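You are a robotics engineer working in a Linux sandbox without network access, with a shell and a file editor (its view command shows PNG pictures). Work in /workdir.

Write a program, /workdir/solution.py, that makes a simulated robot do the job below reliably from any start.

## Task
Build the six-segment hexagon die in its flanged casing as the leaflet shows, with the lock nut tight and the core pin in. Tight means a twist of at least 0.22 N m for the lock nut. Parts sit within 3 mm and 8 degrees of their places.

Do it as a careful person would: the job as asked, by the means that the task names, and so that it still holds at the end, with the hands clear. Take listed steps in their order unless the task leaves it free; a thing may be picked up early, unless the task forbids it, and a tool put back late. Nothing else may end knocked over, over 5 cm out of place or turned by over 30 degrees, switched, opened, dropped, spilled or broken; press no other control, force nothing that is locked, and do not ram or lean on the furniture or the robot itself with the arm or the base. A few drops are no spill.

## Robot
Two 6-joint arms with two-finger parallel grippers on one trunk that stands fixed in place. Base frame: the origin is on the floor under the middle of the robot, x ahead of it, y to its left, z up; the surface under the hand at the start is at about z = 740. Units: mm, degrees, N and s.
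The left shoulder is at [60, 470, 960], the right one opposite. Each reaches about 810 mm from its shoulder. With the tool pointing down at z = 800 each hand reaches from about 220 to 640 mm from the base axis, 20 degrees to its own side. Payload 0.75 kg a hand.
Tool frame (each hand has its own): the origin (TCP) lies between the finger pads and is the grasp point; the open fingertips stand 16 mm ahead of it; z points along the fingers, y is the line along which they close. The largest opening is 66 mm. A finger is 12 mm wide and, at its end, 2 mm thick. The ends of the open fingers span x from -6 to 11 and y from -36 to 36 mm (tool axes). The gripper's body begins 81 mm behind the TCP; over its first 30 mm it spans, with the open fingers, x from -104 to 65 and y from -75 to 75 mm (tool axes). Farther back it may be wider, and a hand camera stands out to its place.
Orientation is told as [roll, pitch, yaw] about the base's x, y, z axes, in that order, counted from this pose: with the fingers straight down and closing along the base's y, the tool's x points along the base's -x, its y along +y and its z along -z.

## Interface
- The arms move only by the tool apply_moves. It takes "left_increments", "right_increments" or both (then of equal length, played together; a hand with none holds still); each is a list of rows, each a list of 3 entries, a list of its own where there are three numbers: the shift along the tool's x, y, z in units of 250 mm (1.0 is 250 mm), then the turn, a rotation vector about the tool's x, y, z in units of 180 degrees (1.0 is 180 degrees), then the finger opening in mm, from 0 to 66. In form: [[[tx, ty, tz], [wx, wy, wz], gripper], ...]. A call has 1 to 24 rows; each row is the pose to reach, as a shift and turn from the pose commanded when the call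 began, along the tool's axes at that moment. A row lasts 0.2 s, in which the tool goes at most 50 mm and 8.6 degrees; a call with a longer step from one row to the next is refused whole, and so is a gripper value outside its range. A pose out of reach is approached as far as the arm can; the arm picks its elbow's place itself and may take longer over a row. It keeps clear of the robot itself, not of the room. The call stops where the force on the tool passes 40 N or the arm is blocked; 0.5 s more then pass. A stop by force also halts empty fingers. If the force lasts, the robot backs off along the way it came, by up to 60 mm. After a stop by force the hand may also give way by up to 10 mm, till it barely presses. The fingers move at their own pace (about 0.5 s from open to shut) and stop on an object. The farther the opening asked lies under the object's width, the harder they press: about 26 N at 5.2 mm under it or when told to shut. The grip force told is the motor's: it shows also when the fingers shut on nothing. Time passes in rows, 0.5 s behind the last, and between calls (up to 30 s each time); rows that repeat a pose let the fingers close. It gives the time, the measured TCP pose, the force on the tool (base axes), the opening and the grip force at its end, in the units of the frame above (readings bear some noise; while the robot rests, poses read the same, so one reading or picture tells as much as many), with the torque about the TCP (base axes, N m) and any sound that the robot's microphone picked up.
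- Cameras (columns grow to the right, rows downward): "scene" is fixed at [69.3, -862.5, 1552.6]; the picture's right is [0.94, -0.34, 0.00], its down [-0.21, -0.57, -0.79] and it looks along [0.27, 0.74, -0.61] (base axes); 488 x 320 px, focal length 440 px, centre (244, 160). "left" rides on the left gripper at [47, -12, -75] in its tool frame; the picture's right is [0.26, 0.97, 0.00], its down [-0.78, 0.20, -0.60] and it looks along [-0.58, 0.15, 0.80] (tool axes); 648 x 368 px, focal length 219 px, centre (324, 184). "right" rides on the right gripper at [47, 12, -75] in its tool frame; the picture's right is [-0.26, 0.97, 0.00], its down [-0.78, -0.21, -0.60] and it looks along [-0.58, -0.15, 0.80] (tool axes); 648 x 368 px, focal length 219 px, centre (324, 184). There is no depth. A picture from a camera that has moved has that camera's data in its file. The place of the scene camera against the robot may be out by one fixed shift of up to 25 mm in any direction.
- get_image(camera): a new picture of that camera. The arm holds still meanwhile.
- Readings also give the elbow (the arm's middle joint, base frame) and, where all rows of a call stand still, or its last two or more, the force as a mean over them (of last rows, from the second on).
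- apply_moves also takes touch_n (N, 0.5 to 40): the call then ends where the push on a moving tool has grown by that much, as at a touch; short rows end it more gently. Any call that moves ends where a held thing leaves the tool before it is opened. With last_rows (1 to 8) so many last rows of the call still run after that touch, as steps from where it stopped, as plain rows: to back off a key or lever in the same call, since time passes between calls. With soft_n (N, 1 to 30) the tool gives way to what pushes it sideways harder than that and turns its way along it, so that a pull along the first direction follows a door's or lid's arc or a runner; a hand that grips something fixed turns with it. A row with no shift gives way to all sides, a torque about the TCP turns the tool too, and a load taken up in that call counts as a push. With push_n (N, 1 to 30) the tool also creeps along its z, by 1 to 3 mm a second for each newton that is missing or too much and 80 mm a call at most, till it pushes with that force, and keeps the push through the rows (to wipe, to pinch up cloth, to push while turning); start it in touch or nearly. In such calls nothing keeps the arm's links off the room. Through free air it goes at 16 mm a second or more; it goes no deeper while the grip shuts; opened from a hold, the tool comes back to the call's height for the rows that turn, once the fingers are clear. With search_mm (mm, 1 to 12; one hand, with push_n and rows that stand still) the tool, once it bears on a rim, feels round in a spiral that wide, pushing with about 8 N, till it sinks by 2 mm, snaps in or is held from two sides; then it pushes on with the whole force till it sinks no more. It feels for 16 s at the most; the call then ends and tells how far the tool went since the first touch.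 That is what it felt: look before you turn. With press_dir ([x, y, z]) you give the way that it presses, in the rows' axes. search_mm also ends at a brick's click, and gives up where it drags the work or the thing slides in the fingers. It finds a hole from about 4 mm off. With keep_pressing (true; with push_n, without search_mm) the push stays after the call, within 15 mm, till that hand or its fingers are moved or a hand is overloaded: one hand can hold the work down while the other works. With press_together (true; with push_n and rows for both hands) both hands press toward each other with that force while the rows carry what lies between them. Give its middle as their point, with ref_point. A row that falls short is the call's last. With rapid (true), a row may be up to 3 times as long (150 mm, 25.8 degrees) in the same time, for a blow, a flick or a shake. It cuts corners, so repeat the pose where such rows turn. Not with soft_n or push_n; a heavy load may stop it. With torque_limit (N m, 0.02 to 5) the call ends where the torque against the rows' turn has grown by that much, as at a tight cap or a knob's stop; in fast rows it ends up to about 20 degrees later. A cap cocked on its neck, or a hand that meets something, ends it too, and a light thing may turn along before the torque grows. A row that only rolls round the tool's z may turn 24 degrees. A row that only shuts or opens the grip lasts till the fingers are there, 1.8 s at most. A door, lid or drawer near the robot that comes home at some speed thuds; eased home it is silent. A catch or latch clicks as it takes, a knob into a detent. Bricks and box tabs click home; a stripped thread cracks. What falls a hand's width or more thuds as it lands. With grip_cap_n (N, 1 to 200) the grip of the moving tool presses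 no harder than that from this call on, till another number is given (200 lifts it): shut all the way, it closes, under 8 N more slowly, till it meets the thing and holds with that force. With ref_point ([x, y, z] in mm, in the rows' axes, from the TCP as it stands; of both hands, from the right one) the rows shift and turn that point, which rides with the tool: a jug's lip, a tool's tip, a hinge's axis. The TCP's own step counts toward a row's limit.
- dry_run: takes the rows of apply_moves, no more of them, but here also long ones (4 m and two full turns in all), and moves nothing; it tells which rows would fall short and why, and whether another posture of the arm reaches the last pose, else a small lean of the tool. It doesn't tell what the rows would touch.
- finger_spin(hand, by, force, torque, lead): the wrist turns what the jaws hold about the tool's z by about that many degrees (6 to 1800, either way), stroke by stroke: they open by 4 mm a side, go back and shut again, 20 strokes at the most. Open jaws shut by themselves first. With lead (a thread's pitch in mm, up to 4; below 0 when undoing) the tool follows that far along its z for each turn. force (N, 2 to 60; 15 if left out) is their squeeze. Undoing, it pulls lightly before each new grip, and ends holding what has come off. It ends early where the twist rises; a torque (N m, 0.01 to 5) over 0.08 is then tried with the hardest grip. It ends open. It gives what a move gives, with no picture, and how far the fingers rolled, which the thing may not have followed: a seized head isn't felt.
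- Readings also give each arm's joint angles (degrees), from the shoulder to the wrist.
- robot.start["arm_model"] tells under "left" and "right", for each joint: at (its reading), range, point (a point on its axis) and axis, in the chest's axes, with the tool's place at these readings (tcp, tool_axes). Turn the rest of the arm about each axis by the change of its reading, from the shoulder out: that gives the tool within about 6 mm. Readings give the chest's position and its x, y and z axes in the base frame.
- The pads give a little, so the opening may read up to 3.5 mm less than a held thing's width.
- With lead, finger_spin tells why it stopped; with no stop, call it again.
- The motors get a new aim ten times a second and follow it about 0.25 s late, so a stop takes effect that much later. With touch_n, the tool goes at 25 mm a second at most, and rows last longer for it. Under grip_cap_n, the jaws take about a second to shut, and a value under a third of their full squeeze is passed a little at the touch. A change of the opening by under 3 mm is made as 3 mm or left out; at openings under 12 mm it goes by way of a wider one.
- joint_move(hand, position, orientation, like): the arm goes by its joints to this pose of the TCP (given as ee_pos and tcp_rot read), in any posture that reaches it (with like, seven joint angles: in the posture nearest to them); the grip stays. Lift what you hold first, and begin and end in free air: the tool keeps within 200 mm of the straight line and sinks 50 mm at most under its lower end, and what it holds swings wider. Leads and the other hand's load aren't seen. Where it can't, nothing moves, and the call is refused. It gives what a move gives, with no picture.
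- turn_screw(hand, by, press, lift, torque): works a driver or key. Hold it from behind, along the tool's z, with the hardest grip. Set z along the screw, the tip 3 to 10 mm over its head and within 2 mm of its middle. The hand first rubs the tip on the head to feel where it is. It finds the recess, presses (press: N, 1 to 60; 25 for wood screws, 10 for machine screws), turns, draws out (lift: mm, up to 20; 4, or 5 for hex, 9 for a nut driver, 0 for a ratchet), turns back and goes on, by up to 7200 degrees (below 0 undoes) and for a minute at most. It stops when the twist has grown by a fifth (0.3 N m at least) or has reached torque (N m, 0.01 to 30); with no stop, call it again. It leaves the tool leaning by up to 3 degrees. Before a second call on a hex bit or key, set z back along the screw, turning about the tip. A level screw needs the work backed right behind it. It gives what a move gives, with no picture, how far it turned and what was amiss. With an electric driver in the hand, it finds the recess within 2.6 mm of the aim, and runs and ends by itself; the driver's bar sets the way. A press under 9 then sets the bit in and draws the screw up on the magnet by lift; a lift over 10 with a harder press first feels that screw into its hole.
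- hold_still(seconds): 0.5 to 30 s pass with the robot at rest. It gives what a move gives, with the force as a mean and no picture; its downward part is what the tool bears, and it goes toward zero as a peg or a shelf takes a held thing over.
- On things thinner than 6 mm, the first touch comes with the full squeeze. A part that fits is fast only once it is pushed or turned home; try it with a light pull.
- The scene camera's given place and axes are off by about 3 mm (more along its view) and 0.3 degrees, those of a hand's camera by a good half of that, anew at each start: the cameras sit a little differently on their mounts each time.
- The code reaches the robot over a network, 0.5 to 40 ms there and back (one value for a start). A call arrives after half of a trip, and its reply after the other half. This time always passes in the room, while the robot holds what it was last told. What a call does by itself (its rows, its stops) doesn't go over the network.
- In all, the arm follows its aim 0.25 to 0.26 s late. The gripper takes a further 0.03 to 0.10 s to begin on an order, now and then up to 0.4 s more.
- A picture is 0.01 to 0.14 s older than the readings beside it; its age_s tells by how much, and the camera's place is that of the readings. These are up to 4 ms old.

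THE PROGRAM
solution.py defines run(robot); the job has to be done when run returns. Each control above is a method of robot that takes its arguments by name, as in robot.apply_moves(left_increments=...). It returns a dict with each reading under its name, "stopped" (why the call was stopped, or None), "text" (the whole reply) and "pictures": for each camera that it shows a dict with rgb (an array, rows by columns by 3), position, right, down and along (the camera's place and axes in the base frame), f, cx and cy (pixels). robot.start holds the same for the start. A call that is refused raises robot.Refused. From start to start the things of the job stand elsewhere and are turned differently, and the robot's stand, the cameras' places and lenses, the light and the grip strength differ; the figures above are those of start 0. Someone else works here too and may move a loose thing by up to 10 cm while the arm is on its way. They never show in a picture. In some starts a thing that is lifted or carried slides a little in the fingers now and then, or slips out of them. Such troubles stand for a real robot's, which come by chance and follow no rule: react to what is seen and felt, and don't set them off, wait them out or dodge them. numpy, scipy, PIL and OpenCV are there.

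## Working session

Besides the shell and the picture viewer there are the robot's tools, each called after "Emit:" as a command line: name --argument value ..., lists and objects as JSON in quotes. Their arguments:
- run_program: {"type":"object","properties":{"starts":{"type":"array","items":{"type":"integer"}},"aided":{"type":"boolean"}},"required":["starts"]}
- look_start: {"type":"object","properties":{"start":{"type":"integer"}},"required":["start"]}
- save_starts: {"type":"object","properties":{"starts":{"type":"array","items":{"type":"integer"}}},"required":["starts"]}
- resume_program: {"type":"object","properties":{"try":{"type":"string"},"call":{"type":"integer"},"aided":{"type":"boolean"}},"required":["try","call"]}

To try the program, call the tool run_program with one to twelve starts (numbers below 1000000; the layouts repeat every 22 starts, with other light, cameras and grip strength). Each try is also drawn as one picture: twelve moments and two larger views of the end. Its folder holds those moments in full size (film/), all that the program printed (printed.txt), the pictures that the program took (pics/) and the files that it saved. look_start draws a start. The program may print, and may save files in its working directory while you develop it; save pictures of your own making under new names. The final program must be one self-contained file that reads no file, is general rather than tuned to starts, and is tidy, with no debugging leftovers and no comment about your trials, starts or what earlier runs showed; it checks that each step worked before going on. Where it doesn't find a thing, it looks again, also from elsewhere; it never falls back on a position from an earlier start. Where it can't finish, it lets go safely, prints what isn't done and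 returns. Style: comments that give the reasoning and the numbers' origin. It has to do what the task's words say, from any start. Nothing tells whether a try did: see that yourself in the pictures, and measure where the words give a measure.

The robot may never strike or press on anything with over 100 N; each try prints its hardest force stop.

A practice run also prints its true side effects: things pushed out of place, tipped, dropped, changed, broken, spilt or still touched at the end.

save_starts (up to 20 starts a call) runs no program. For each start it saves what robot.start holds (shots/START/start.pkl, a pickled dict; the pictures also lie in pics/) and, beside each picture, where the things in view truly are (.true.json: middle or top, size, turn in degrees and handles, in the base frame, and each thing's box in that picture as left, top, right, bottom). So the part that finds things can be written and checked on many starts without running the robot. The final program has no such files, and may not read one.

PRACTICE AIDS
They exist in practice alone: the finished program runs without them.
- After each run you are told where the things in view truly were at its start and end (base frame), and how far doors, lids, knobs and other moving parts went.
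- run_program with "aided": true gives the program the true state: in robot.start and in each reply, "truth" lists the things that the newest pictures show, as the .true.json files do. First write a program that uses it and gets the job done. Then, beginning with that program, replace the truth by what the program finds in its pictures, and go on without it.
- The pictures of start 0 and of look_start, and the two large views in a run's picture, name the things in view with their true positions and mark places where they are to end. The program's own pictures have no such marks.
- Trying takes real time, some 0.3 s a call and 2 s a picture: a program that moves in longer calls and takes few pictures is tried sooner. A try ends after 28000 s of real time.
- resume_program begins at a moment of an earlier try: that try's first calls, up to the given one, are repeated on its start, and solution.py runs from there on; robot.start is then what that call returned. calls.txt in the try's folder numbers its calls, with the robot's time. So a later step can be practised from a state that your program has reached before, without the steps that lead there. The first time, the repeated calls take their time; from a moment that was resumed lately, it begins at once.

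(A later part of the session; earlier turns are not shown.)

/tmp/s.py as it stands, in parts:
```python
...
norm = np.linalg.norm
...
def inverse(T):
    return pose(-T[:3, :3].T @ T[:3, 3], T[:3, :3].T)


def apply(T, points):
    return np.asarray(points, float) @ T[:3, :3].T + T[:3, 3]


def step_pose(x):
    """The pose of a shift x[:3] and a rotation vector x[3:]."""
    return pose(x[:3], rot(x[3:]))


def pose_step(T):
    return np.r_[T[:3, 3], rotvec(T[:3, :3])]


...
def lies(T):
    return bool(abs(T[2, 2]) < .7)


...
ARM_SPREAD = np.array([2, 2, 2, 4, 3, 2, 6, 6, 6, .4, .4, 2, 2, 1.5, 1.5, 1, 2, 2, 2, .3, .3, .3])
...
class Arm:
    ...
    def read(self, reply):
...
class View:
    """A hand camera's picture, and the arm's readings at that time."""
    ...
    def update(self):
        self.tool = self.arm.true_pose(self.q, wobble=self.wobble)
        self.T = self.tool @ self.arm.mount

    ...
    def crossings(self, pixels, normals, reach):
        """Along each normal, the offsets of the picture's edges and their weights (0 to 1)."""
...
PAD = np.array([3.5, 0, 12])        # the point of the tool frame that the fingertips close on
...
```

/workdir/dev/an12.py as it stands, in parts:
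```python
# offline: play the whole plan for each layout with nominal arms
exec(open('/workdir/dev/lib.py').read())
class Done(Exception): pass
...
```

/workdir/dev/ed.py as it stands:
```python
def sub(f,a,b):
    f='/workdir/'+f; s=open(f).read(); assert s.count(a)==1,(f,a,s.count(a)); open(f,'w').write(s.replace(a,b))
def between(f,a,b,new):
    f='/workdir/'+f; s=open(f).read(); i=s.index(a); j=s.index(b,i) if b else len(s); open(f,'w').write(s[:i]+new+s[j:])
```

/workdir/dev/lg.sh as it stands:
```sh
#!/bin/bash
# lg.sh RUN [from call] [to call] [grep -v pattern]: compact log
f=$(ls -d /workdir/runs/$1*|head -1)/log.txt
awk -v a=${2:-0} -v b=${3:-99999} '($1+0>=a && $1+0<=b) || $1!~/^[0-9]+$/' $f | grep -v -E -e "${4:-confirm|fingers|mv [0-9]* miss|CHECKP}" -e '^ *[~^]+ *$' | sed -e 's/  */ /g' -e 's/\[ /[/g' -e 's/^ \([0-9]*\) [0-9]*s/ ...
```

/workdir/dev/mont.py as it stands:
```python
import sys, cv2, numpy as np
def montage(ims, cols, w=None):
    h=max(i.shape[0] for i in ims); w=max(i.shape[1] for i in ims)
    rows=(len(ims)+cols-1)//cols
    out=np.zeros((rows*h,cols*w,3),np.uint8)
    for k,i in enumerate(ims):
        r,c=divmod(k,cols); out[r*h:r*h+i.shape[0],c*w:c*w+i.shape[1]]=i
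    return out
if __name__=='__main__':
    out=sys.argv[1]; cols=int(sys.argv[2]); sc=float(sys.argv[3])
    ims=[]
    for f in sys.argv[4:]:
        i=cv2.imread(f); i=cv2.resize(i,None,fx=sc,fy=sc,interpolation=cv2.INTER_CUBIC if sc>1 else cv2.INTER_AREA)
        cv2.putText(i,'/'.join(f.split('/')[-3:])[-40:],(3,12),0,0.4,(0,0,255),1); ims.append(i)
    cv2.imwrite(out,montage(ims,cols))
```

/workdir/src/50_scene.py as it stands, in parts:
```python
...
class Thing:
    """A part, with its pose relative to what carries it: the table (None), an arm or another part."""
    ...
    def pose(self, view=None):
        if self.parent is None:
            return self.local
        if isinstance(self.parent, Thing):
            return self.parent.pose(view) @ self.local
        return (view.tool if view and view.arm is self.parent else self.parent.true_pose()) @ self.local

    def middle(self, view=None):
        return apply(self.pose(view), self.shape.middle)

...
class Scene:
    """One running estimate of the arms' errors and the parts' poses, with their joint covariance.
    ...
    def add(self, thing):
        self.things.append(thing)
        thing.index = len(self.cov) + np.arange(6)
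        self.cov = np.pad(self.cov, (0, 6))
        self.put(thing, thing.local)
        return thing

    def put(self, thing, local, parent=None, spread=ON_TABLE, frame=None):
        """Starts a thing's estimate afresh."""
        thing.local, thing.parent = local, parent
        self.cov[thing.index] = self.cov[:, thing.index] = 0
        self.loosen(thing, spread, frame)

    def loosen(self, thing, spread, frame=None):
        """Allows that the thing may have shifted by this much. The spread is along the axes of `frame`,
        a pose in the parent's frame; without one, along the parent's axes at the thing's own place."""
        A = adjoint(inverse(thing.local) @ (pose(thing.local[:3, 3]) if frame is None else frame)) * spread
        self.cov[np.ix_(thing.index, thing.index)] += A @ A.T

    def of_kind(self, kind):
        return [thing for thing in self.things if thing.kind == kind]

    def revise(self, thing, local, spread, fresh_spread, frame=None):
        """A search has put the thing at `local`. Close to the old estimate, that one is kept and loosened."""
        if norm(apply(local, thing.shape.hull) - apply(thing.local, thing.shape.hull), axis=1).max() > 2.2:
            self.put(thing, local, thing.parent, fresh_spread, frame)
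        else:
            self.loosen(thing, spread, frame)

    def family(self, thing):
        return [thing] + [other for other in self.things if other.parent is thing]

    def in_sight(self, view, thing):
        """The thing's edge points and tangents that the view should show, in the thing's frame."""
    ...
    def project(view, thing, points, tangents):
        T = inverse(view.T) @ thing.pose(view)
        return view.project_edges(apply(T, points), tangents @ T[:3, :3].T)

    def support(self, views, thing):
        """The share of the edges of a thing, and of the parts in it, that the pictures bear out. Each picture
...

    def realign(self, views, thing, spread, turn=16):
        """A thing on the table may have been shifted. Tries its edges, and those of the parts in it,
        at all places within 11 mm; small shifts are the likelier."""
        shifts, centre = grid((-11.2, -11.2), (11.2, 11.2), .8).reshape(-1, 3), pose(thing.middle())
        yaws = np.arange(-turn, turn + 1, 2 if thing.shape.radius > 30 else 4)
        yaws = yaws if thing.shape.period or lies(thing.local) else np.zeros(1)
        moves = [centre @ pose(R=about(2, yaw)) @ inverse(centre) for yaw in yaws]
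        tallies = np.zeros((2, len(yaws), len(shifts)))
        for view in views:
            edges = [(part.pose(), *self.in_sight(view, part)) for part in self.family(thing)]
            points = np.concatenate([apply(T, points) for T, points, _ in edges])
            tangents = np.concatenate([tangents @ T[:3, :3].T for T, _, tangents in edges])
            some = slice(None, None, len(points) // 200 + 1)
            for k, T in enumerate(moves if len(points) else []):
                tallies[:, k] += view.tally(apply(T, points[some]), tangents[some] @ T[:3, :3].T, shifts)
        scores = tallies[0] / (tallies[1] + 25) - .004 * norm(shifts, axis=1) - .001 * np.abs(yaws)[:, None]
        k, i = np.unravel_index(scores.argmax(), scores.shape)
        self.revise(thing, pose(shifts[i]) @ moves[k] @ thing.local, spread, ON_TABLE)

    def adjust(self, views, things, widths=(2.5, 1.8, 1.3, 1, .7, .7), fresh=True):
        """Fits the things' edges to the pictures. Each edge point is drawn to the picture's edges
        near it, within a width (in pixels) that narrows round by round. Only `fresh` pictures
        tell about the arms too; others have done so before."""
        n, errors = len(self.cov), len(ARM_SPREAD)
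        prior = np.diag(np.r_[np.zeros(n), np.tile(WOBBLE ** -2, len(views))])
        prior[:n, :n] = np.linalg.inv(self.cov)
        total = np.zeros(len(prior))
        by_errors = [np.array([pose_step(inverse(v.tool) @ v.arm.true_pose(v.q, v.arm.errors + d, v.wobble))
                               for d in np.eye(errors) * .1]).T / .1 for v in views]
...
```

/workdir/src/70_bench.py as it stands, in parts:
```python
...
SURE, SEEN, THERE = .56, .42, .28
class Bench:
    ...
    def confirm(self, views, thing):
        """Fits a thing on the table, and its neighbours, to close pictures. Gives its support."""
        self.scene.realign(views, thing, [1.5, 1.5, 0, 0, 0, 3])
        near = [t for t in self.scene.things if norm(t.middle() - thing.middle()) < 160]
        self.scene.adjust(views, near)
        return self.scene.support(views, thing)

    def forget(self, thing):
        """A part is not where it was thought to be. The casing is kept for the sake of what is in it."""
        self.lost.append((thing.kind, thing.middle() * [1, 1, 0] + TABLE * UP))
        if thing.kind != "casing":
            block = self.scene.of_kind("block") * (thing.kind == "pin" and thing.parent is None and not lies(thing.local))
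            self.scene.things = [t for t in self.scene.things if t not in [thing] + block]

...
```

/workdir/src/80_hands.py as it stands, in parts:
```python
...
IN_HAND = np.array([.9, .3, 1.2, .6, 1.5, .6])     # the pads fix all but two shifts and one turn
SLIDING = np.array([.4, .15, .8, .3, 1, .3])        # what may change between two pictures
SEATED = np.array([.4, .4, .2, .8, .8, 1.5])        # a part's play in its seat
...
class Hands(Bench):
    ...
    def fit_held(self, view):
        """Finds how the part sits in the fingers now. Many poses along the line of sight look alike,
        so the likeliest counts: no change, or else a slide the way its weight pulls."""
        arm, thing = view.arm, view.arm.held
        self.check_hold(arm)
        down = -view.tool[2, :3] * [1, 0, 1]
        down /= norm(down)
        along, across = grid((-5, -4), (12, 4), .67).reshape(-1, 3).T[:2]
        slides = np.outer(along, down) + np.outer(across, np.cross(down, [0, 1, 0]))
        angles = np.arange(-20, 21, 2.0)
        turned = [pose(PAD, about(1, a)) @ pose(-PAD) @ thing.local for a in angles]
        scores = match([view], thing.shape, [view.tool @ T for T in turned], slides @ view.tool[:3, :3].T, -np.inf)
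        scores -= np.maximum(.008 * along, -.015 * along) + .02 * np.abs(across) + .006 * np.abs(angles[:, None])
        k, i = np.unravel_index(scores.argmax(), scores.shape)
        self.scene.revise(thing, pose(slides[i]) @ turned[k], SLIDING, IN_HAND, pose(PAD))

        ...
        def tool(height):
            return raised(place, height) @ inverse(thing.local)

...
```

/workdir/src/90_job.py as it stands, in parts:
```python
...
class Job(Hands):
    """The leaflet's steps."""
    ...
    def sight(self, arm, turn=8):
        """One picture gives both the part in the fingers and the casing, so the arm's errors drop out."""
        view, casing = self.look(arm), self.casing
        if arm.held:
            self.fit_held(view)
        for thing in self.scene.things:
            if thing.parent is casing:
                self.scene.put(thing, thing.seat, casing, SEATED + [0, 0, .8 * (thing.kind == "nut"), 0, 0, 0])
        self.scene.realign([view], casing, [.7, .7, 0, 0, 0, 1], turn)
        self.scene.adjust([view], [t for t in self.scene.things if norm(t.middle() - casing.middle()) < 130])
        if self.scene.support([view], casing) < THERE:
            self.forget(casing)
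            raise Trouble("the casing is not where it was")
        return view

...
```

```bash
cd /workdir && W=200 dev/lg.sh 021_start0 92 125 'confirm|fingers|CHECKP' | head -70
```

```text
92 adj v24 tool [-0.2 -0.0 0.9 0.1 0.0 -0.0] eje 0.50 d0.3 seg 0.79 d0.0
93 mv 4 miss [0.1 0.2 -0.2 -0.0 0.0 0.1] F [0.2 -0.6 -0.4]
94 mv 14 c miss [0.5 0.7 0.2 0.0 -0.1 -0.1] F [-0.7 -1.4 0.3]
95 mv 1 miss [0.3 0.8 0.2 0.1 -0.1 0.1] F [-0.4 -0.6 0.4]
97 mv 28 miss [0.6 1.0 3.3 0.2 -0.2 0.1] F [0.5 1.8 -0.6]
97 > insert right [-0.0 0.0 8.0] y180 26.00 22.00 35.50 0 3
101 adj v25 tool [1.0 -0.5 0.1 0.0 0.0 0.0] eje* 0.62 d0.5 cas 0.38 d1.6
101 held [-1.0 -0.1 32.5 -0.0 -0.2 -90.1] open 12.8
101 truth eje z797 t0[-1.3 -2.2 0.4]
102 mv 9 miss [0.6 1.9 -0.4 0.3 0.0 0.1] F [-0.9 -2.1 -0.7]
103 adj v26 tool [-0.1 -0.6 0.4 -0.0 -0.1 0.0] eje* 0.62 d0.2 seg 0.73 d0.0 cas 0.37 d0.7
103 held [-0.8 -0.1 32.6 -0.4 -0.1 -90.1] open 12.8
103 truth eje z789 t1[-0.5 -2.0 0.0]
104 mv 5 miss [-0.0 0.5 0.7 0.2 -0.2 0.1] F [0.9 -0.1 -0.7]
104 > sink right [323.5 -123.2 800.7] y-101 3
105 mv 8 c miss [-2.2 -2.2 -6.0 -0.5 0.5 -0.1] F [-0.6 -0.1 6.1]
108 < sink False [-1.7 -2.3 -6.2 -0.5 0.4 -0.2]
109 mv 4 c miss [-0.6 -0.8 0.1 -0.3 0.2 0.1] F [1.1 2.4 -1.6]
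110 mv 9 c miss [0.2 0.1 1.2 0.2 -0.1 -0.1] F [0.7 1.3 -0.7]
111 adj v27 tool [0.2 -0.1 0.5 -0.1 -0.0 -0.0] eje* 0.62 d0.1 cas 0.35 d2.4
111 held [-0.7 -0.1 32.6 -0.5 -0.0 -90.1] open 12.8
111 truth eje z791 t0[-0.6 -2.1 0.5]
112 mv 3 miss [-0.2 -0.4 -0.4 -0.1 0.1 -0.1] F [0.6 1.0 -1.0]
113 adj v28 tool [0.1 -0.3 0.3 -0.0 -0.1 -0.0] eje* 0.64 d0.1 seg 0.73 d0.2 cas 0.34 d3.2
113 held [-0.7 -0.1 32.7 -0.6 0.0 -90.0] open 12.8
113 truth eje z789 t0[-0.5 -2.5 0.3]
114 mv 5 miss [0.6 -0.2 0.7 0.0 -0.1 -0.2] F [-0.1 0.0 -1.7]
114 > sink right [323.3 -123.6 800.9] y-101 3
115 mv 8 c miss [-0.8 -1.4 -5.4 -0.4 0.2 0.1] F [-1.7 -2.0 6.3]
118 < sink False [-1.7 -2.5 -5.7 -0.5 0.3 -0.1]
119 mv 4 c miss [-0.0 -0.1 0.1 -0.1 0.0 0.2] F [2.1 0.7 -0.5]
120 mv 9 c miss [-0.2 0.1 0.4 0.1 0.1 0.1] F [0.2 0.6 -0.4]
121 adj v29 tool [0.1 -0.2 0.2 -0.0 -0.1 -0.0] eje* 0.63 d0.2 cas 0.35 d3.3
121 held [-0.8 -0.1 32.7 -0.4 -0.1 -90.1] open 12.8
121 truth eje z793 t0[-0.7 -2.0 -0.3]
122 mv 4 miss [0.3 -0.6 0.2 -0.1 -0.1 0.1] F [0.1 0.9 -0.9]
123 adj v30 tool [0.2 -0.2 0.3 -0.0 -0.1 -0.0] eje* 0.65 d0.1 seg 0.72 d0.2 cas 0.35 d2.6
123 held [-0.7 -0.1 32.8 -0.5 0.0 -90.0] open 12.8
123 truth eje z789 t0[-0.4 -1.6 -0.4]
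124 mv 5 miss [0.5 1.1 -0.0 0.2 0.0 -0.1] F [0.4 0.7 -1.1]
125 mv 1 miss [0.1 0.7 -0.1 0.1 0.1 -0.1] F [-0.1 -0.3 0.2]
125 > sink right [323.4 -123.7 801.0] y-101 3
```

```bash
cd /workdir && python3 dev/ov.py 021_start0 3 200,110,450,300 26 26p 28 28p; grep -E "adj v.* cas" runs/021_start0/log.txt | sed -e 's/  */ /g' | awk '{for(i=1;i<=NF;i++) if($i=="cas") printf "%s:%s:%s ", $4,$(i+1),$(i+2)}'; echo; for s in 2 13 20 21 6; do echo $s; grep -E "adj v.* cas" runs/021_start$s/log.txt | sed -e 's/  */ /g' | awk '{for(i=1;i<=NF;i++) if($i=="cas") printf "%s:%s:%s ", $4,$(i+1),$(i+2)}' | cut -c1-700; echo; done
```

```text
v25:0.38:d1.6 v26:0.37:d0.7 v27:0.35:d2.4 v28:0.34:d3.2 v29:0.35:d3.3 v30:0.35:d2.6 v31:0.36:d2.8 v32:0.36:d0.5 v38:0.36:d3.5 v39:0.34:d3.4 v40:0.34:d0.3 v41:0.34:d2.4 v42:0.34:d2.7 v43:0.34:d2.5 v44:0.33:d2.4 v45:0.34:d3.4 v51:0.34:d3.3 v52:0.33:d2.9 v53:0.34:d0.2 v54:0.34:d3.5 v55:0.35:d2.6 v56:0.35:d2.2 v57:0.36:d3.7 v58:0.33:d3.7 v64:0.35:d0.7 v65:0.36:d3.5 v66:0.35:d2.5 v67:0.36:d2.6 v68:0.35:d3.3 v69:0.34:d2.5 v70:0.35:d0.3 v71:0.34:d3.5 v77:0.36:d0.6 v78:0.33:d3.5 v79:0.67:d0.3 v86:0.64:d0.1 v87:0.41:d1.1 v88:0.38:d0.7 v96:0.81:d2.0 v97:0.76:d0.1 v98:0.77:d0.9 v99:0.75:d0.3 v100:0.78:d0.3 v103:0.75:d1.8 v104:0.74:d0.1 v107:0.80:d0.9 v108:0.80:d2.2 v111:0.73:d0.8 v112:0.71:d0.2 v121:0.74:d0.6 v122:0.73:d0.4 v125:0.78:d0.3 v126:0.81:d1.9 v127:0.79:d0.8 v128:0.81:d0.3 v129:0.83:d0.5 v132:0.81:d0.6 v133:0.61:d0.3 v134:0.72:d0.3 v135:0.78:d0.9 v136:0.73:d0.1 v137:0.76:d0.7 v138:0.74:d2.0 v139:0.81:d1.1 v140:0.80:d0.9 v141:0.70:d1.5 v142:0.63:d2.4 v149:0.66:d0.4 
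2
v19:0.60:d0.7 v20:0.52:d0.7 v21:0.57:d1.3 v28:0.31:d2.9 v29:0.30:d2.9 v30:0.30:d2.6 v31:0.30:d3.1 v32:0.30:d2.7 v33:0.31:d2.9 v34:0.31:d3.8 v35:0.32:d2.9 v41:0.32:d3.3 v42:0.32:d2.8 v43:0.27:d2.8 v50:0.28:d2.5 

13
v21:0.56:d0.6 v22:0.54:d0.3 v23:0.52:d0.6 v26:0.69:d2.4 v27:0.71:d2.3 v30:0.60:d0.5 v31:0.60:d0.4 v34:0.64:d0.6 v35:0.63:d2.3 v38:0.70:d0.5 v39:0.71:d0.2 v40:0.74:d0.7 v41:0.69:d0.3 v42:0.72:d0.9 v45:0.63:d1.0 v46:0.67:d0.2 v49:0.79:d1.1 v50:0.74:d0.2 v53:0.64:d1.2 v54:0.64:d2.2 v55:0.74:d0.4 v76:0.64:d0.7 v77:0.55:d0.5 v78:0.70:d0.3 v79:0.60:d1.4 v80:0.69:d1.2 v81:0.68:d1.3 v82:0.63:d2.5 v83:0.64:d1.3 v84:0.58:d2.9 v85:0.67:d1.2 v92:0.66:d2.9 

20
v21:0.83:d0.4 v22:0.81:d0.2 v23:0.82:d0.1 v26:0.78:d0.6 v27:0.60:d1.0 v30:0.82:d0.6 v31:0.83:d0.2 v34:0.90:d0.3 v35:0.84:d0.2 v38:0.75:d0.4 v39:0.71:d0.1 v40:0.85:d0.2 v41:0.78:d0.2 v42:0.80:d1.3 v45:0.66:d0.7 v46:0.67:d0.4 v49:0.73:d2.2 v50:0.69:d0.3 v52:0.34:d0.2 v53:0.63:d0.4 v54:0.59:d0.4 v55:0.77:d2.0 v62:0.64:d0.4 v63:0.48:d0.4 v64:0.67:d0.4 v65:0.71:d0.4 v66:0.60:d0.5 v67:0.59:d0.9 v68:0.56:d1.3 v69:0.65:d1.5 v70:0.65:d0.7 v71:0.67:d0.7 v72:0.69:d0.6 v73:0.57:d2.4 v74:0.67:d1.0 v75:0.62:d1.0 v80:0.79:d0.5 

21
v21:0.82:d0.5 v22:0.80:d0.1 v23:0.70:d0.2 v30:0.73:d0.6 v31:0.72:d0.4 v38:0.73:d0.5 v39:0.70:d0.1 v46:0.85:d0.5 v47:0.85:d0.2 v54:0.72:d0.4 v55:0.70:d0.3 v62:0.79:d0.1 v63:0.80:d2.1 v70:0.84:d0.7 v71:0.82:d0.2 v74:0.81:d0.5 v75:0.81:d0.4 v76:0.86:d0.2 v81:0.74:d0.0 v82:0.88:d0.0 v83:0.80:d0.2 v84:0.68:d0.3 v85:0.75:d0.5 v86:0.69:d0.6 v87:0.74:d1.3 v88:0.72:d1.1 v89:0.67:d4.4 v90:0.76:d0.8 v91:0.67:d1.7 v92:0.78:d0.4 v97:0.72:d0.3 

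6
v22:0.68:d0.8 v23:0.62:d0.5 v24:0.66:d0.9 v35:0.83:d0.3 v36:0.81:d0.1 v37:0.80:d0.2 v38:0.83:d0.1 v39:0.74:d0.2 v50:0.78:d0.1 v51:0.77:d2.3 v52:0.68:d0.6 v53:0.67:d0.1 v54:0.73:d0.6 v55:0.71:d0.2 v58:0.73:d0.2 v59:0.71:d0.3 v60:0.71:d0.1 v61:0.72:d0.1 v64:0.83:d0.4 v65:0.79:d0.4 v66:0.82:d2.2 v85:0.82:d0.6 v86:0.82:d0.1 v106:0.83:d0.3 v107:0.70:d0.4 
```

View /workdir/v/a.png

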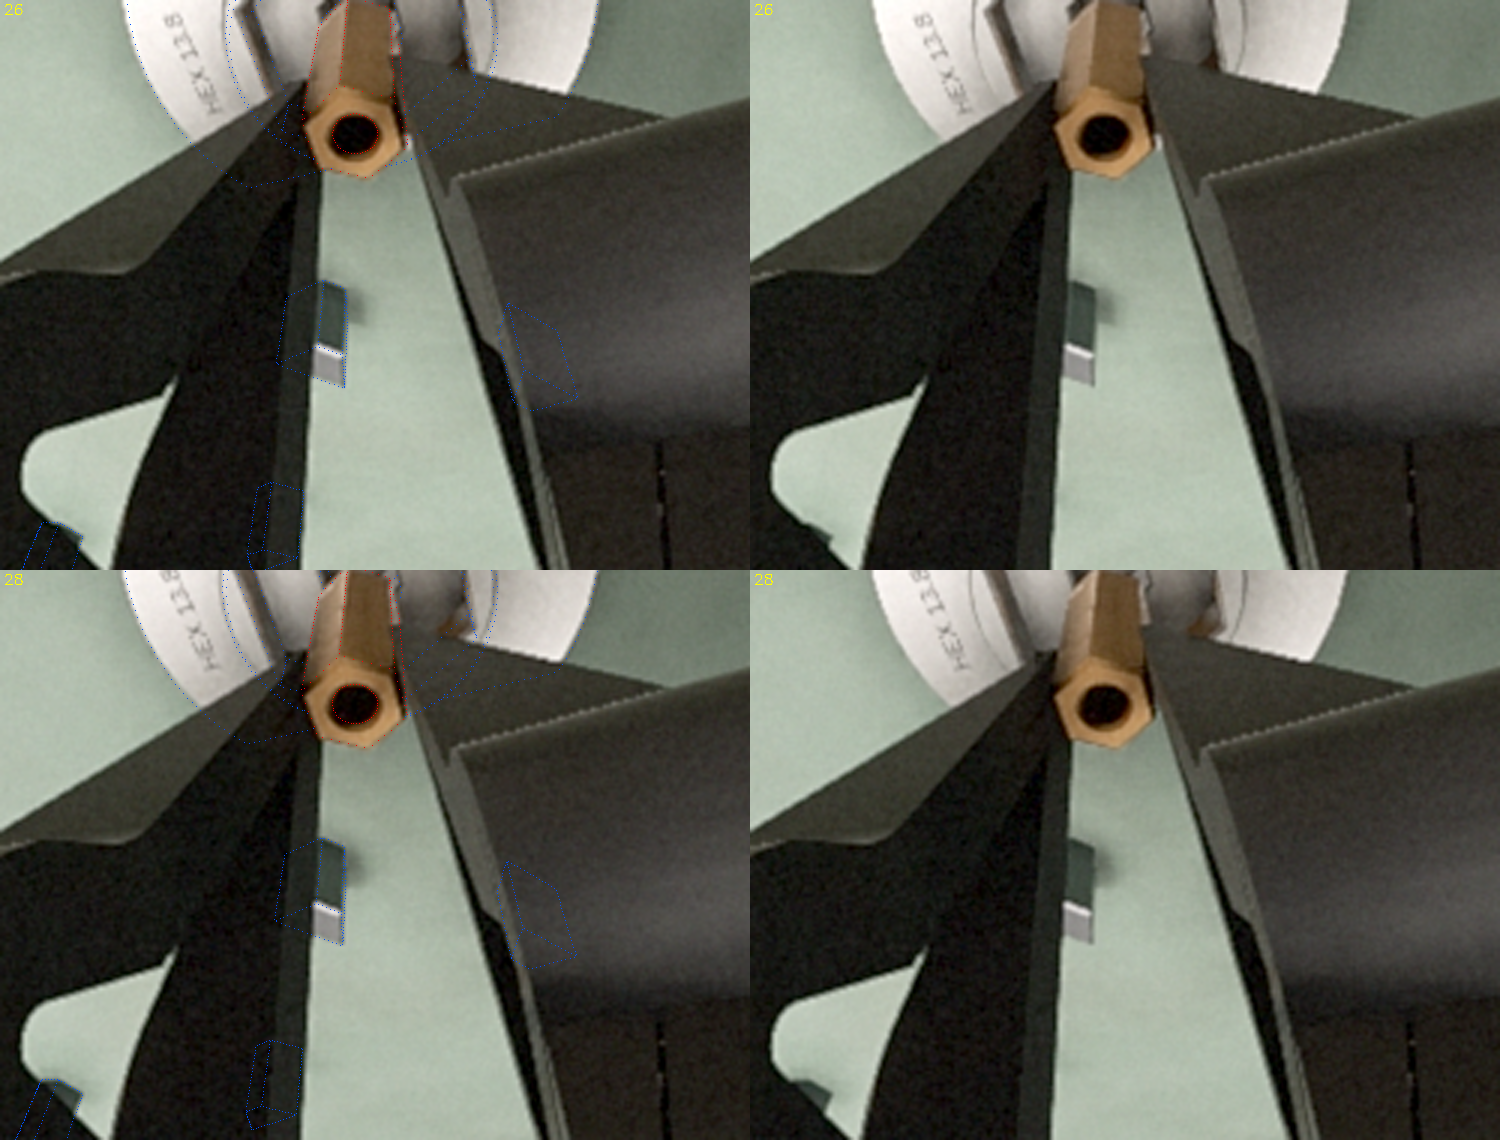

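```bash
cd /workdir && python3 dev/ov.py 021_start0 4 230,40,410,170 26 26p 78 78p 79 79p
```

```text
(no output)
```

View /workdir/v/a.png

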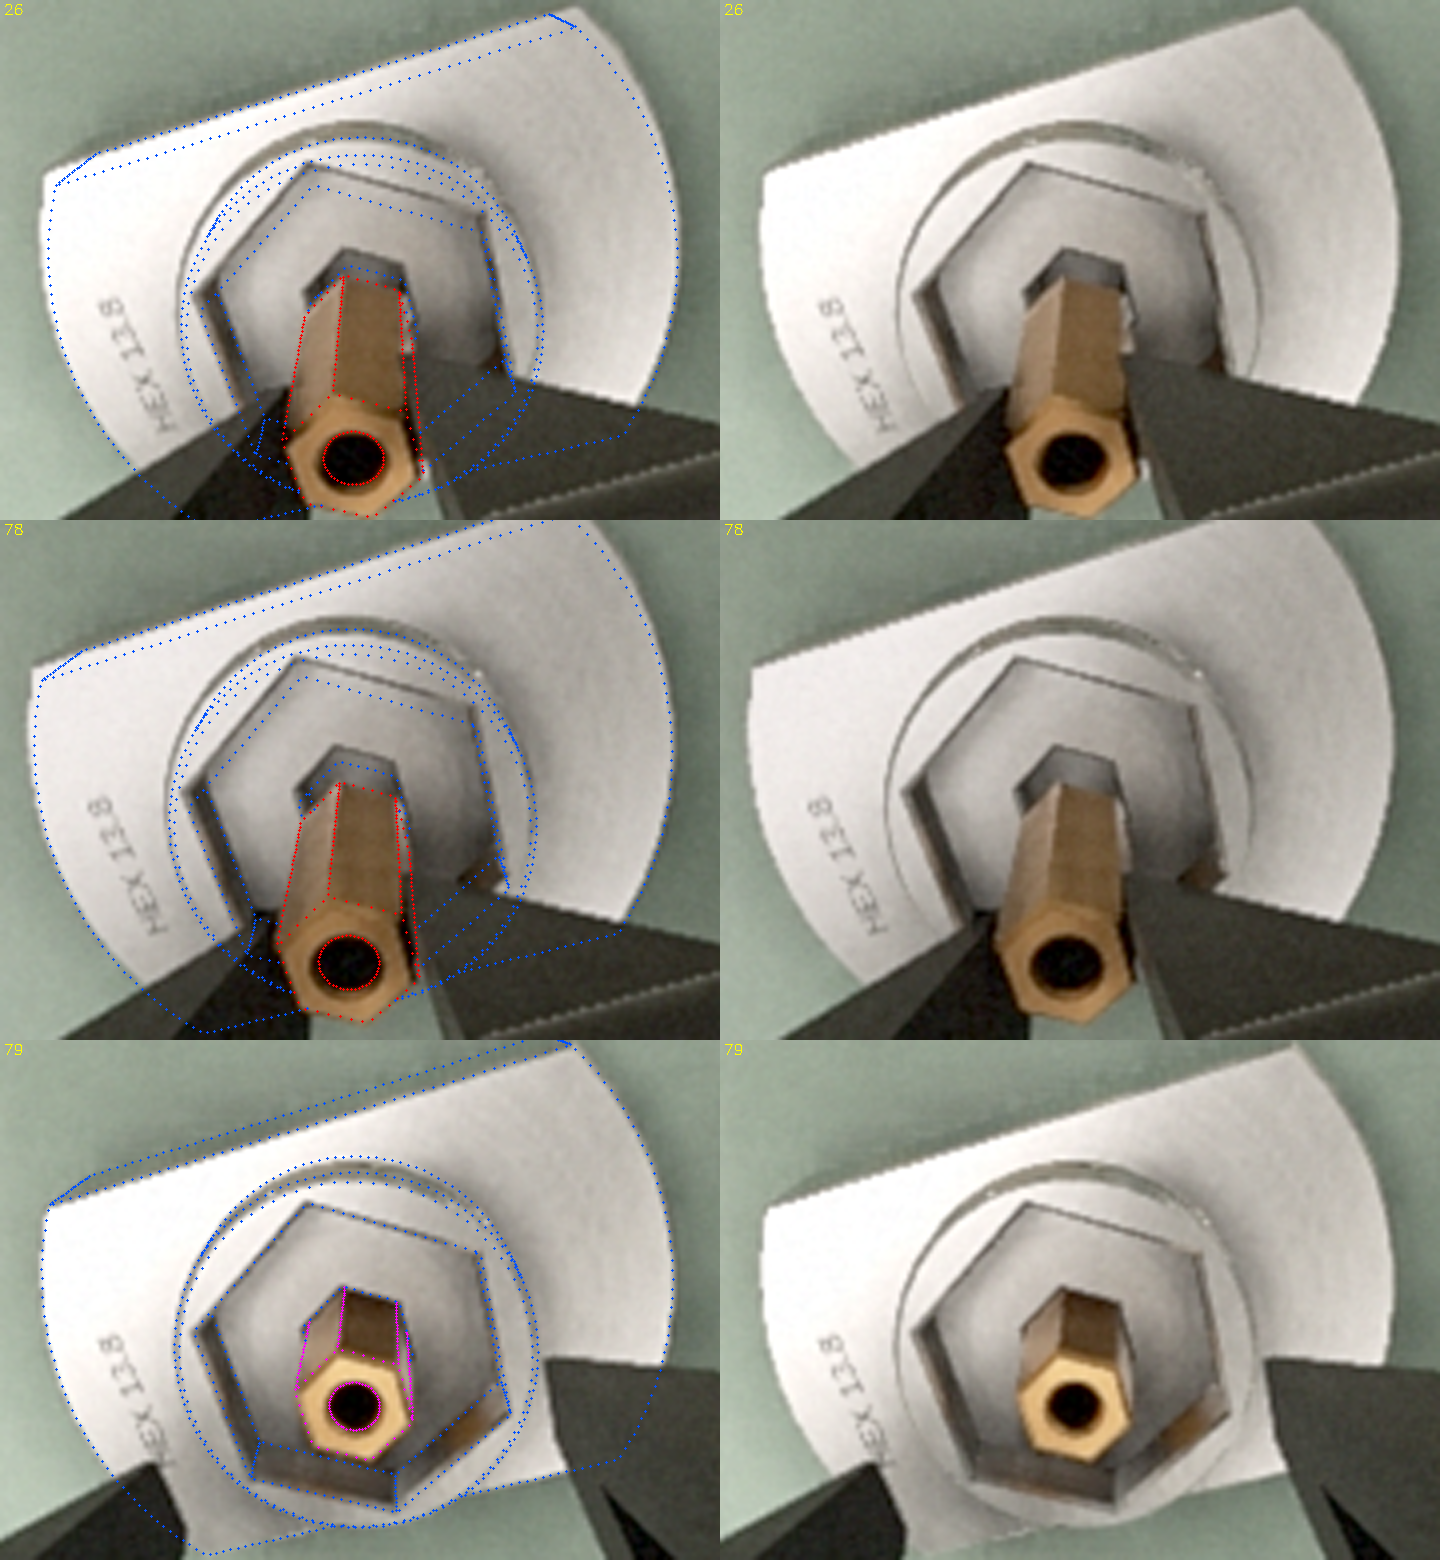

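```bash
cd /workdir && cat > dev/fake.py <<'E'
# offline scene from a stored view
exec(open('/workdir/dev/lib.py').read())
class FakeArm(Arm):
    def __init__(s,d): s.tool0=d['tool']; s.mount=d['mount']; s.errors=np.zeros(len(ARM_SPREAD)); s.wobble=np.zeros(6); s.q=np.zeros(6); s.held=None; s.opening=d['opening']; s.width=s.opening; s.grip=s.opening
    def true_pose(s,q=None,errors=None,wobble=None):
        e=s.errors if errors is None else errors
        return s.tool0@step_pose(e[:6]*[.25,.25,.25,.04,.04,.08]+(s.wobble if wobble is None else wobble))
def load(f):
    d=pickle.load(open(f,'rb')); arm=FakeArm(d); v=View(arm,dict(rgb=d['rgb'],f=d['f'],cx=d['c'][0]+.5,cy=d['c'][1]+.5)); sc=Scene([arm])
    for k,T,p in d['things']: t=sc.add(Thing(k,T)); t.p=p
    cas=(sc.of_kind('casing')+[None])[0]
    for t in sc.things:
        if t.p=='Arm': sc.put(t,inverse(v.tool)@t.local,arm,IN_HAND*.6,pose(PAD)); arm.held=t
        elif t.p=='Thing': sc.put(t,inverse(cas.local)@t.local,cas,SEATED); t.seat=t.local
    job=Job.__new__(Job); job.scene=sc; job.look=lambda a:v; job.lost=[]; job.arms=[arm]
    return job,arm,v,cas
E
cat > dev/an16.py <<'E'
exec(open('/workdir/dev/fake.py').read())
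from collections import defaultdict
S=defaultdict(list)
for f in sorted(glob.glob('/workdir/runs/021_*/v*.pkl')):
    job,arm,v,cas=load(f); sc=job.scene
    for t in sc.things:
        if norm(t.middle(v)-v.T[:3,3])>190 or lies(t.pose(v)) or sc.support([v],t)<(.6 if t.kind=='casing' else .45): continue
        p,tg=sc.in_sight(v,t)
        if len(p)<10: continue
        px,n,L=sc.project(v,t,p,tg); o,s=v.crossings(px,n,3); sh=(s*(abs(o)<1.1)).max(1); off=o[np.arange(len(o)),(s*np.exp(-o*o/4)).argmax(1)]
        for a,b,w,x in zip(p,tg,L,sh):
            vert=abs(b[2])>.3*norm(b); r=norm(a[:2])
            S[(t.kind,t.p,'v' if vert else round(a[2]),0 if t.kind=='segment' else int(np.digitize(r,[4.5,10,14,23.3,27])))].append((w,x))
for k in sorted(S,key=str):
    a=np.array(S[k])
    if a[:,0].sum()>300: print(k,'%d %.2f'%(a[:,0].sum()/100,np.average(a[:,1],weights=a[:,0])),end=' | ')
E
OMP_NUM_THREADS=1 timeout 550 python3 dev/an16.py | sed -e "s/NoneType/T/g; s/'//g" | fold -w 220
```

```text
(block, T, v, 5) 6 0.46 | (block, T, 0, 5) 16 0.78 | (block, T, 26, 5) 58 0.65 | (casing, T, v, 3) 8 0.65 | (casing, T, v, 4) 12 0.85 | (casing, T, v, 5) 22 0.59 | (casing, T, 0, 5) 121 0.64 | (casing, T, 22, 1) 24 0.93 
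| (casing, T, 22, 3) 43 0.78 | (casing, T, 22, 4) 93 0.71 | (casing, T, 22, 5) 464 0.89 | (casing, T, 33, 4) 172 0.56 | (casing, T, 34, 3) 128 0.89 | (casing, T, 34, 4) 161 0.74 | (ejector, Arm, v, 1) 42 0.79 | (ejector,
 Arm, 1, 1) 26 0.80 | (ejector, Arm, 37, 0) 26 0.74 | (ejector, Arm, 37, 1) 32 0.70 | (ejector, T, v, 1) 31 0.63 | (ejector, T, 1, 1) 12 0.80 | (ejector, T, 37, 0) 12 0.88 | (ejector, T, 37, 1) 28 0.69 | (ejector, Thing,
 v, 1) 35 0.77 | (ejector, Thing, 37, 0) 51 0.88 | (ejector, Thing, 37, 1) 80 0.86 | (nut, Arm, v, 5) 4 0.57 | (nut, Arm, 0, 5) 10 0.72 | (nut, Arm, 30, 2) 15 0.71 | (nut, Arm, 30, 5) 28 0.60 | (nut, T, v, 5) 17 0.47 | (
nut, T, 0, 5) 35 0.37 | (nut, T, 30, 2) 46 0.66 | (nut, T, 30, 5) 100 0.76 | (nut, Thing, v, 5) 25 0.69 | (nut, Thing, 0, 5) 57 0.77 | (nut, Thing, 30, 2) 82 0.57 | (nut, Thing, 30, 5) 183 0.72 | (pin, Arm, v, 0) 6 0.81 
| (pin, Arm, 66, 1) 3 0.83 | (pin, T, v, 0) 25 0.90 | (pin, T, v, 1) 14 0.94 | (pin, T, 53, 1) 10 0.75 | (pin, T, 66, 1) 22 0.83 | (ring, Arm, v, 3) 5 0.43 | (ring, Arm, 0, 3) 15 0.89 | (ring, Arm, 0, 4) 10 0.70 | (ring,
 Arm, 16, 3) 29 0.62 | (ring, Arm, 16, 4) 27 0.69 | (ring, T, v, 3) 12 0.34 | (ring, T, v, 4) 8 0.78 | (ring, T, 0, 3) 36 0.79 | (ring, T, 0, 4) 33 0.85 | (ring, T, 16, 3) 74 0.72 | (ring, T, 16, 4) 83 0.80 | (ring, Thin
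g, 0, 4) 4 0.80 | (ring, Thing, 16, 3) 14 0.78 | (ring, Thing, 16, 4) 16 0.86 | (segment, Arm, v, 0) 26 0.83 | (segment, Arm, 1, 0) 32 0.80 | (segment, Arm, 27, 0) 35 0.87 | (segment, T, v, 0) 128 0.79 | (segment, T, 1, 
0) 75 0.78 | (segment, T, 27, 0) 176 0.75 | (segment, Thing, v, 0) 58 0.70 | (segment, Thing, 1, 0) 9 0.77 | (segment, Thing, 27, 0) 293 0.85 | 
```

```bash
cd /workdir && cat > dev/an17.py <<'E'
# sight on stored views, with several width schedules
exec(open('/workdir/dev/fake.py').read())
files=sorted(glob.glob('/workdir/runs/02[01]_*/v*.pkl'))[int(sys.argv[1])::2]
W=[(2.5,1.8,1.3,1,.7,.7),(1.6,1.3,1,.7,.7),(1.2,1,.7,.7),(.9,.7,.7)]
rows=[]; rng=np.random.default_rng(0)
for f in files:
    job,arm,v,cas=load(f)
    if cas is None or norm((cas.middle()-v.tool[:3,3])[:2])>35 or v.tool[2,3]>900: continue
    x=rng.normal(size=6)*[1,1,.7,.15,.15,.3]; res=[]; pos=[]
    for w in W:
        job,arm,v,cas=load(f); arm.tool0=arm.tool0@step_pose(x); v.update(); Scene.adjust.__defaults__=(w,True)
        try: job.sight(arm)
        except Trouble: pass
        res.append(job.scene.support([v],cas)); pos.append(apply(inverse(v.tool),cas.middle()))
    d=norm(np.array(pos)-pos[int(np.argmax(res))],axis=1); rows.append(np.r_[res,d])
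    if d.max()>1 or max(res)<.5: print(f[14:-4],arm.held.kind if arm.held else '-',np.array(res),d)
rows=np.array(rows); print(len(rows),rows.mean(0),(rows[:,4:]>1).mean(0))
E
export OMP_NUM_THREADS=1; (timeout 570 python3 dev/an17.py 0 > /tmp/a.txt 2>&1) & timeout 570 python3 dev/an17.py 1 > /tmp/b.txt 2>&1; wait; cat /tmp/a.txt | awk 'NR%2==0' | cut -c1-120 | tail -50; tail -1 /tmp/a.txt; tail -1 /tmp/b.txt
```

```text
020_start17/v138 pin [ 0.18  0.21  0.21  0.21] [ 0.89  0.00  0.18  0.19]
020_start18/v081 nut [ 0.46  0.44  0.45  0.40] [ 0.00  0.07  0.11  0.20]
020_start18/v122 nut [ 0.44  0.37  0.35  0.35] [ 0.00  0.21  0.27  0.57]
020_start18/v225 nut [ 0.49  0.49  0.49  0.50] [ 0.03  0.05  0.01  0.00]
020_start18/v247 nut [ 0.46  0.46  0.47  0.47] [ 0.64  0.32  0.06  0.00]
020_start18/v300 nut [ 0.42  0.44  0.41  0.34] [ 0.23  0.00  0.21  0.39]
020_start18/v327 nut [ 0.48  0.49  0.45  0.45] [ 0.01  0.00  0.22  0.26]
020_start18/v349 nut [ 0.57  0.57  0.57  0.44] [ 0.02  0.03  0.00  1.94]
021_start0/v028 ejector [ 0.37  0.65  0.65  0.65] [ 2.31  0.03  0.02  0.00]
021_start0/v032 ejector [ 0.37  0.68  0.68  0.68] [ 2.50  0.00  0.00  0.00]
021_start0/v041 ejector [ 0.35  0.68  0.68  0.68] [ 2.17  0.00  0.00  0.00]
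021_start0/v045 ejector [ 0.34  0.34  0.68  0.68] [ 2.04  2.03  0.00  0.00]
021_start0/v054 ejector [ 0.35  0.35  0.67  0.67] [ 2.20  2.20  0.01  0.00]
021_start0/v058 ejector [ 0.34  0.67  0.67  0.67] [ 2.22  0.00  0.00  0.00]
021_start0/v067 ejector [ 0.37  0.67  0.67  0.67] [ 2.24  0.00  0.00  0.00]
021_start0/v071 ejector [ 0.34  0.68  0.68  0.68] [ 2.14  0.00  0.01  0.00]
021_start0/v088 segment [ 0.38  0.38  0.38  0.38] [ 0.00  0.01  0.01  0.02]
021_start13/v084 - [ 0.61  0.59  0.63  0.64] [ 1.07  1.08  0.05  0.00]
021_start2/v030 ejector [ 0.29  0.56  0.56  0.56] [ 2.34  0.00  0.00  0.00]
021_start2/v041 ejector [ 0.32  0.57  0.57  0.57] [ 2.75  0.00  0.01  0.00]
021_start2/v050 - [ 0.35  0.53  0.53  0.53] [ 4.73  0.00  0.00  0.01]
235 [ 0.66  0.68  0.68  0.68  0.29  0.13  0.10  0.13] [ 0.10  0.04  0.02  0.03]
234 [ 0.65  0.67  0.67  0.67  0.28  0.15  0.16  0.18] [ 0.11  0.05  0.05  0.06]
```

```bash
cd /workdir && cat /tmp/a.txt /tmp/b.txt | tr -d '[]' | awk '$1~/^02/ && ($9>1 || $5<.5) && $1!~/020_start1[78]/' | cut -c1-100; python3 dev/ov.py 021_start0 4 230,30,410,170 87 87p 88 88p
```

```text
021_start0/v078 ejector  0.33  0.33  0.33  0.33  0.01  0.01  0.00  0.00
021_start0/v088 segment  0.38  0.38  0.38  0.38  0.00  0.01  0.01  0.02
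021_start2/v043 ejector  0.27  0.27  0.27  0.27  0.00  0.01  0.03  0.12
021_start0/v025 ejector  0.38  0.38  0.38  0.67  2.64  2.64  2.64  0.00
021_start0/v038 ejector  0.34  0.34  0.34  0.69  2.07  2.07  2.07  0.00
021_start0/v064 ejector  0.35  0.36  0.36  0.69  2.07  2.07  2.07  0.00
021_start0/v087 segment  0.41  0.41  0.41  0.41  0.00  0.02  0.00  0.01
021_start20/v039 segment  0.71  0.68  0.67  0.67  0.00  0.46  1.29  1.43
021_start20/v067 -  0.65  0.64  0.32  0.31  0.00  0.01  3.12  3.54
```

View /workdir/v/a.png

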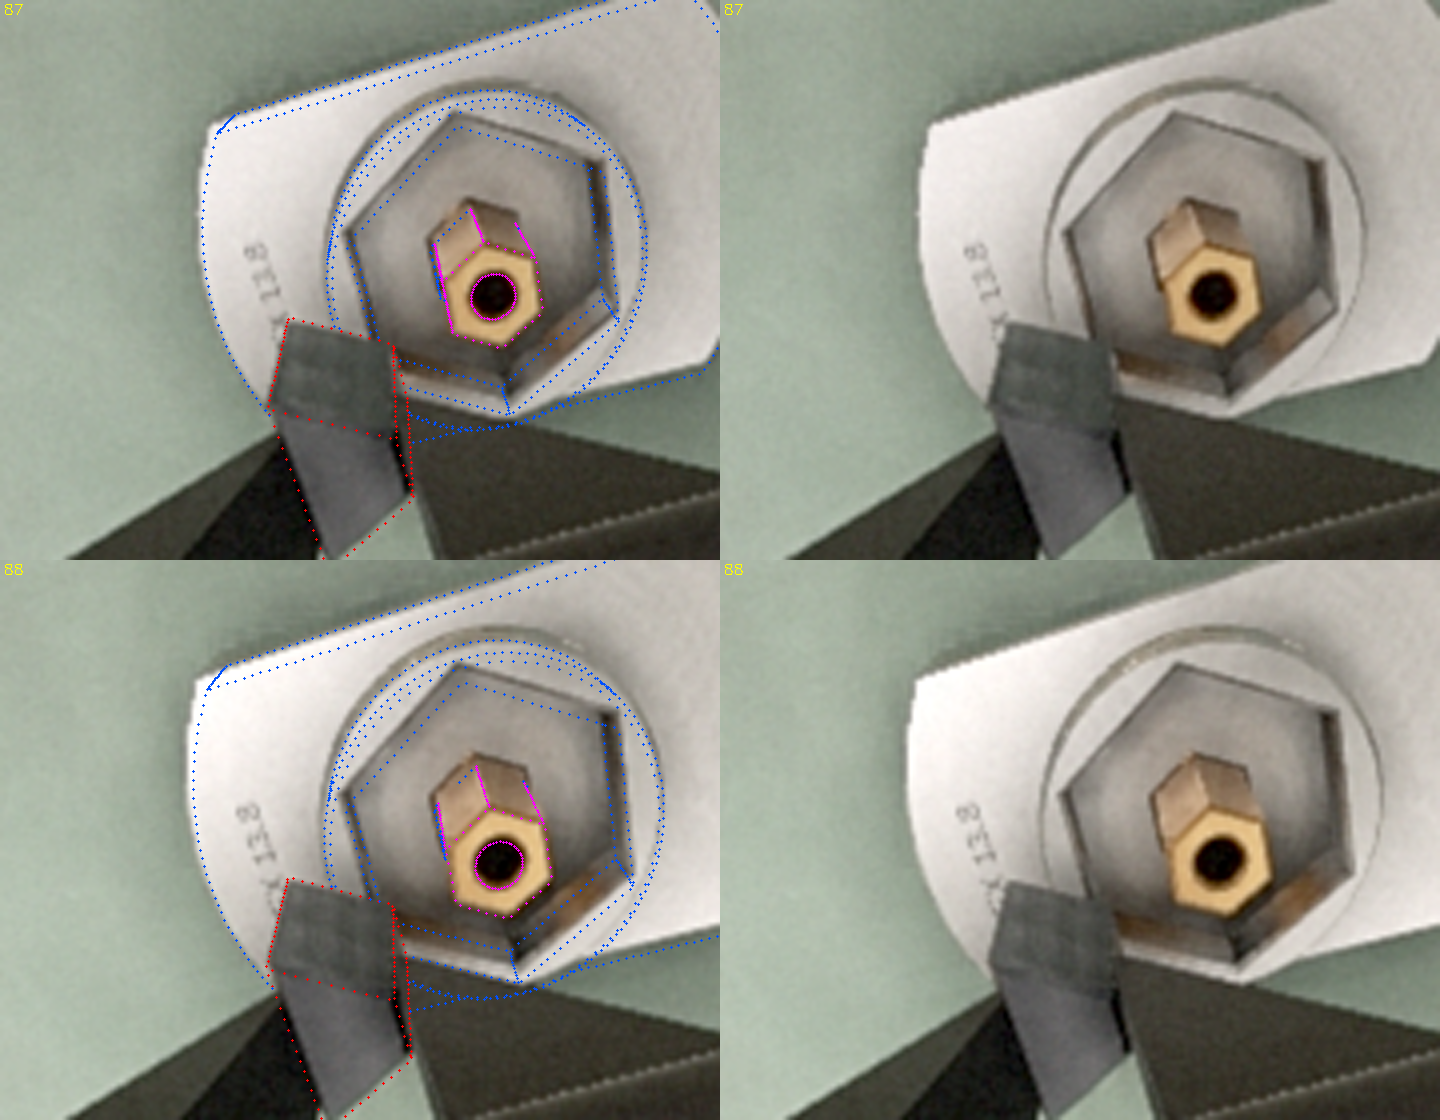

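```bash
cd /workdir && python3 - <<'E'
exec(open('dev/ed.py').read())
f='src/50_scene.py'
between(f,"    def revise(","    def family(",'''    def revise(self, thing, local, spread, frame=None):
        """A search has put the thing at `local`; the old estimate stays within the new one's doubt."""
        leap = pose_step(inverse(local) @ thing.local)
        thing.local = local
        self.loosen(thing, spread, frame)
        self.cov[np.ix_(thing.index, thing.index)] += np.outer(leap, leap)

''')
sub(f,'''    def realign(self, views, thing, spread, turn=16):
        """A thing on the table may have been shifted. Tries its edges, and those of the parts in it,
        at all places within 11 mm; small shifts are the likelier."""
''','''    def likely_poses(self, views, thing, turn):
        """Tries a thing's edges, and those of the parts in it, at all places within 11 mm.
        Gives the three best; small shifts are the likelier."""
''')
between(f,"        k, i = np.unravel_index(scores.argmax(), scores.shape)\n        self.revise","        \"\"\"Fits the things' edges",'''        poses = []
        for _ in range(3):
            k, i = np.unravel_index(scores.argmax(), scores.shape)
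            poses.append(pose(shifts[i]) @ moves[k] @ thing.local)
            scores[:, norm(shifts - shifts[i], axis=1) < 1.7] = -1
        return poses

    def track(self, views, thing, spread, turn=16):
        """Fits a thing on the table, which may have been shifted, and its neighbours; gives its support.
        Bright metal hides some edges and mirrors others, so the best of several fits is kept."""
        near = [t for t in self.things if norm(t.middle() - thing.middle()) < 150]
        fields = [(owner, name) for owners, name in ((self.arms, "errors"), (self.arms, "wobble"), (views, "wobble"),
                                                     (self.things, "local"), ([self], "cov")) for owner in owners]

        def state():
            return [getattr(*field).copy() for field in fields]

        def restore(values):
            for field, value in zip(fields, values):
                setattr(*field, value.copy())
            for view in views:
                view.update()

        before, place, fits = state(), thing.middle(), []
        for local in [thing.local] + self.likely_poses(views, thing, turn):
            restore(before)
            self.revise(thing, local, spread)
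            self.adjust(views, near, (1.5, 1.2, 1, .7, .7))
            support = self.support(views, thing)
            fits.append((support - .008 * norm(thing.middle() - place), support, state()))
        _, support, best = max(fits, key=lambda fit: fit[0])
        restore(best)
        return support

    def adjust(self, views, things, widths=(2.5, 1.8, 1.3, 1, .7, .7), fresh=True):
''')
between('src/70_bench.py',"        self.scene.realign(views, thing, [1.5","    def forget","        return self.scene.track(views, thing, [1.5, 1.5, 0, 0, 0, 3])\n\n")
between('src/90_job.py',"        self.scene.realign([view], casing","            self.forget(casing)","        if self.scene.track([view], casing, [.7, .7, 0, 0, 0, 1], turn) < THERE:\n")
sub('src/80_hands.py',"self.scene.revise(thing, pose(slides[i]) @ turned[k], SLIDING, IN_HAND, pose(PAD))","self.scene.revise(thing, pose(slides[i]) @ turned[k], SLIDING, pose(PAD))")
E
cat > dev/an17.py <<'E'
# sight on stored views, from several perturbed starts
exec(open('/workdir/dev/fake.py').read())
files=sorted(glob.glob('/workdir/runs/%s_*/v*.pkl'%sys.argv[2]))[int(sys.argv[1])::2]
rows=[]; rng=np.random.default_rng(0); t0=time.time()
for f in files:
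    job,arm,v,cas=load(f)
    if cas is None or norm((cas.middle()-v.tool[:3,3])[:2])>35 or v.tool[2,3]>900: continue
    res=[job.scene.support([v],cas)]; pos=[apply(inverse(v.tool),cas.middle())]; hp=[arm.held.local[:3,3]] if arm.held else []
    for w in range(2):
        x=rng.normal(size=6)*[1,1,.7,.15,.15,.3]
        job,arm,v,cas=load(f); arm.tool0=arm.tool0@step_pose(x); v.update()
        try: job.sight(arm)
        except Trouble: pass
        res.append(job.scene.support([v],cas)); pos.append(apply(inverse(v.tool),cas.middle()))
        if arm.held: hp.append(arm.held.local[:3,3])
    d=norm(np.array(pos)-pos[int(np.argmax(res))],axis=1); rows.append(np.r_[res,d]); h=norm(np.array(hp)-hp[0],axis=1)[1:] if hp else np.zeros(2)
    if d[1:].max()>.8 or min(res[1:])<.5 or h.max()>1: print(f[14:-4],arm.held.kind if arm.held else '-',np.array(res),d,h)
rows=np.array(rows); print(len(rows),rows.mean(0),(rows[:,3:]>1).mean(0),time.time()-t0)
E
export OMP_NUM_THREADS=1; (timeout 570 python3 dev/an17.py 0 021 > /tmp/a.txt 2>&1) & timeout 570 python3 dev/an17.py 1 021 > /tmp/b.txt 2>&1; wait; cat /tmp/a.txt /tmp/b.txt | cut -c1-120 | tail -40
```

```text
021_start0/v122 segment [ 0.73  0.74  0.73] [ 0.17  0.00  0.05] [ 1.01  1.01]
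021_start13/v023 - [ 0.52  0.49  0.53] [ 0.02  0.12  0.00] [ 0.00  0.00]
021_start13/v091 pin [ 0.76  0.75  0.75] [ 0.00  0.22  0.34] [ 2.88  2.92]
021_start6/v036 ejector [ 0.81  0.80  0.80] [ 0.00  0.12  0.15] [ 1.43  1.44]
106 [ 0.64  0.71  0.71  0.62  0.06  0.06] [ 0.23  0.00  0.00] 81.52325177192688
021_start6/v023 - [ 0.62  0.62  0.65] [ 0.05  0.86  0.00] [ 0.00  0.00]
106 [ 0.63  0.71  0.72  0.65  0.08  0.06] [ 0.24  0.00  0.00] 83.42753386497498
```

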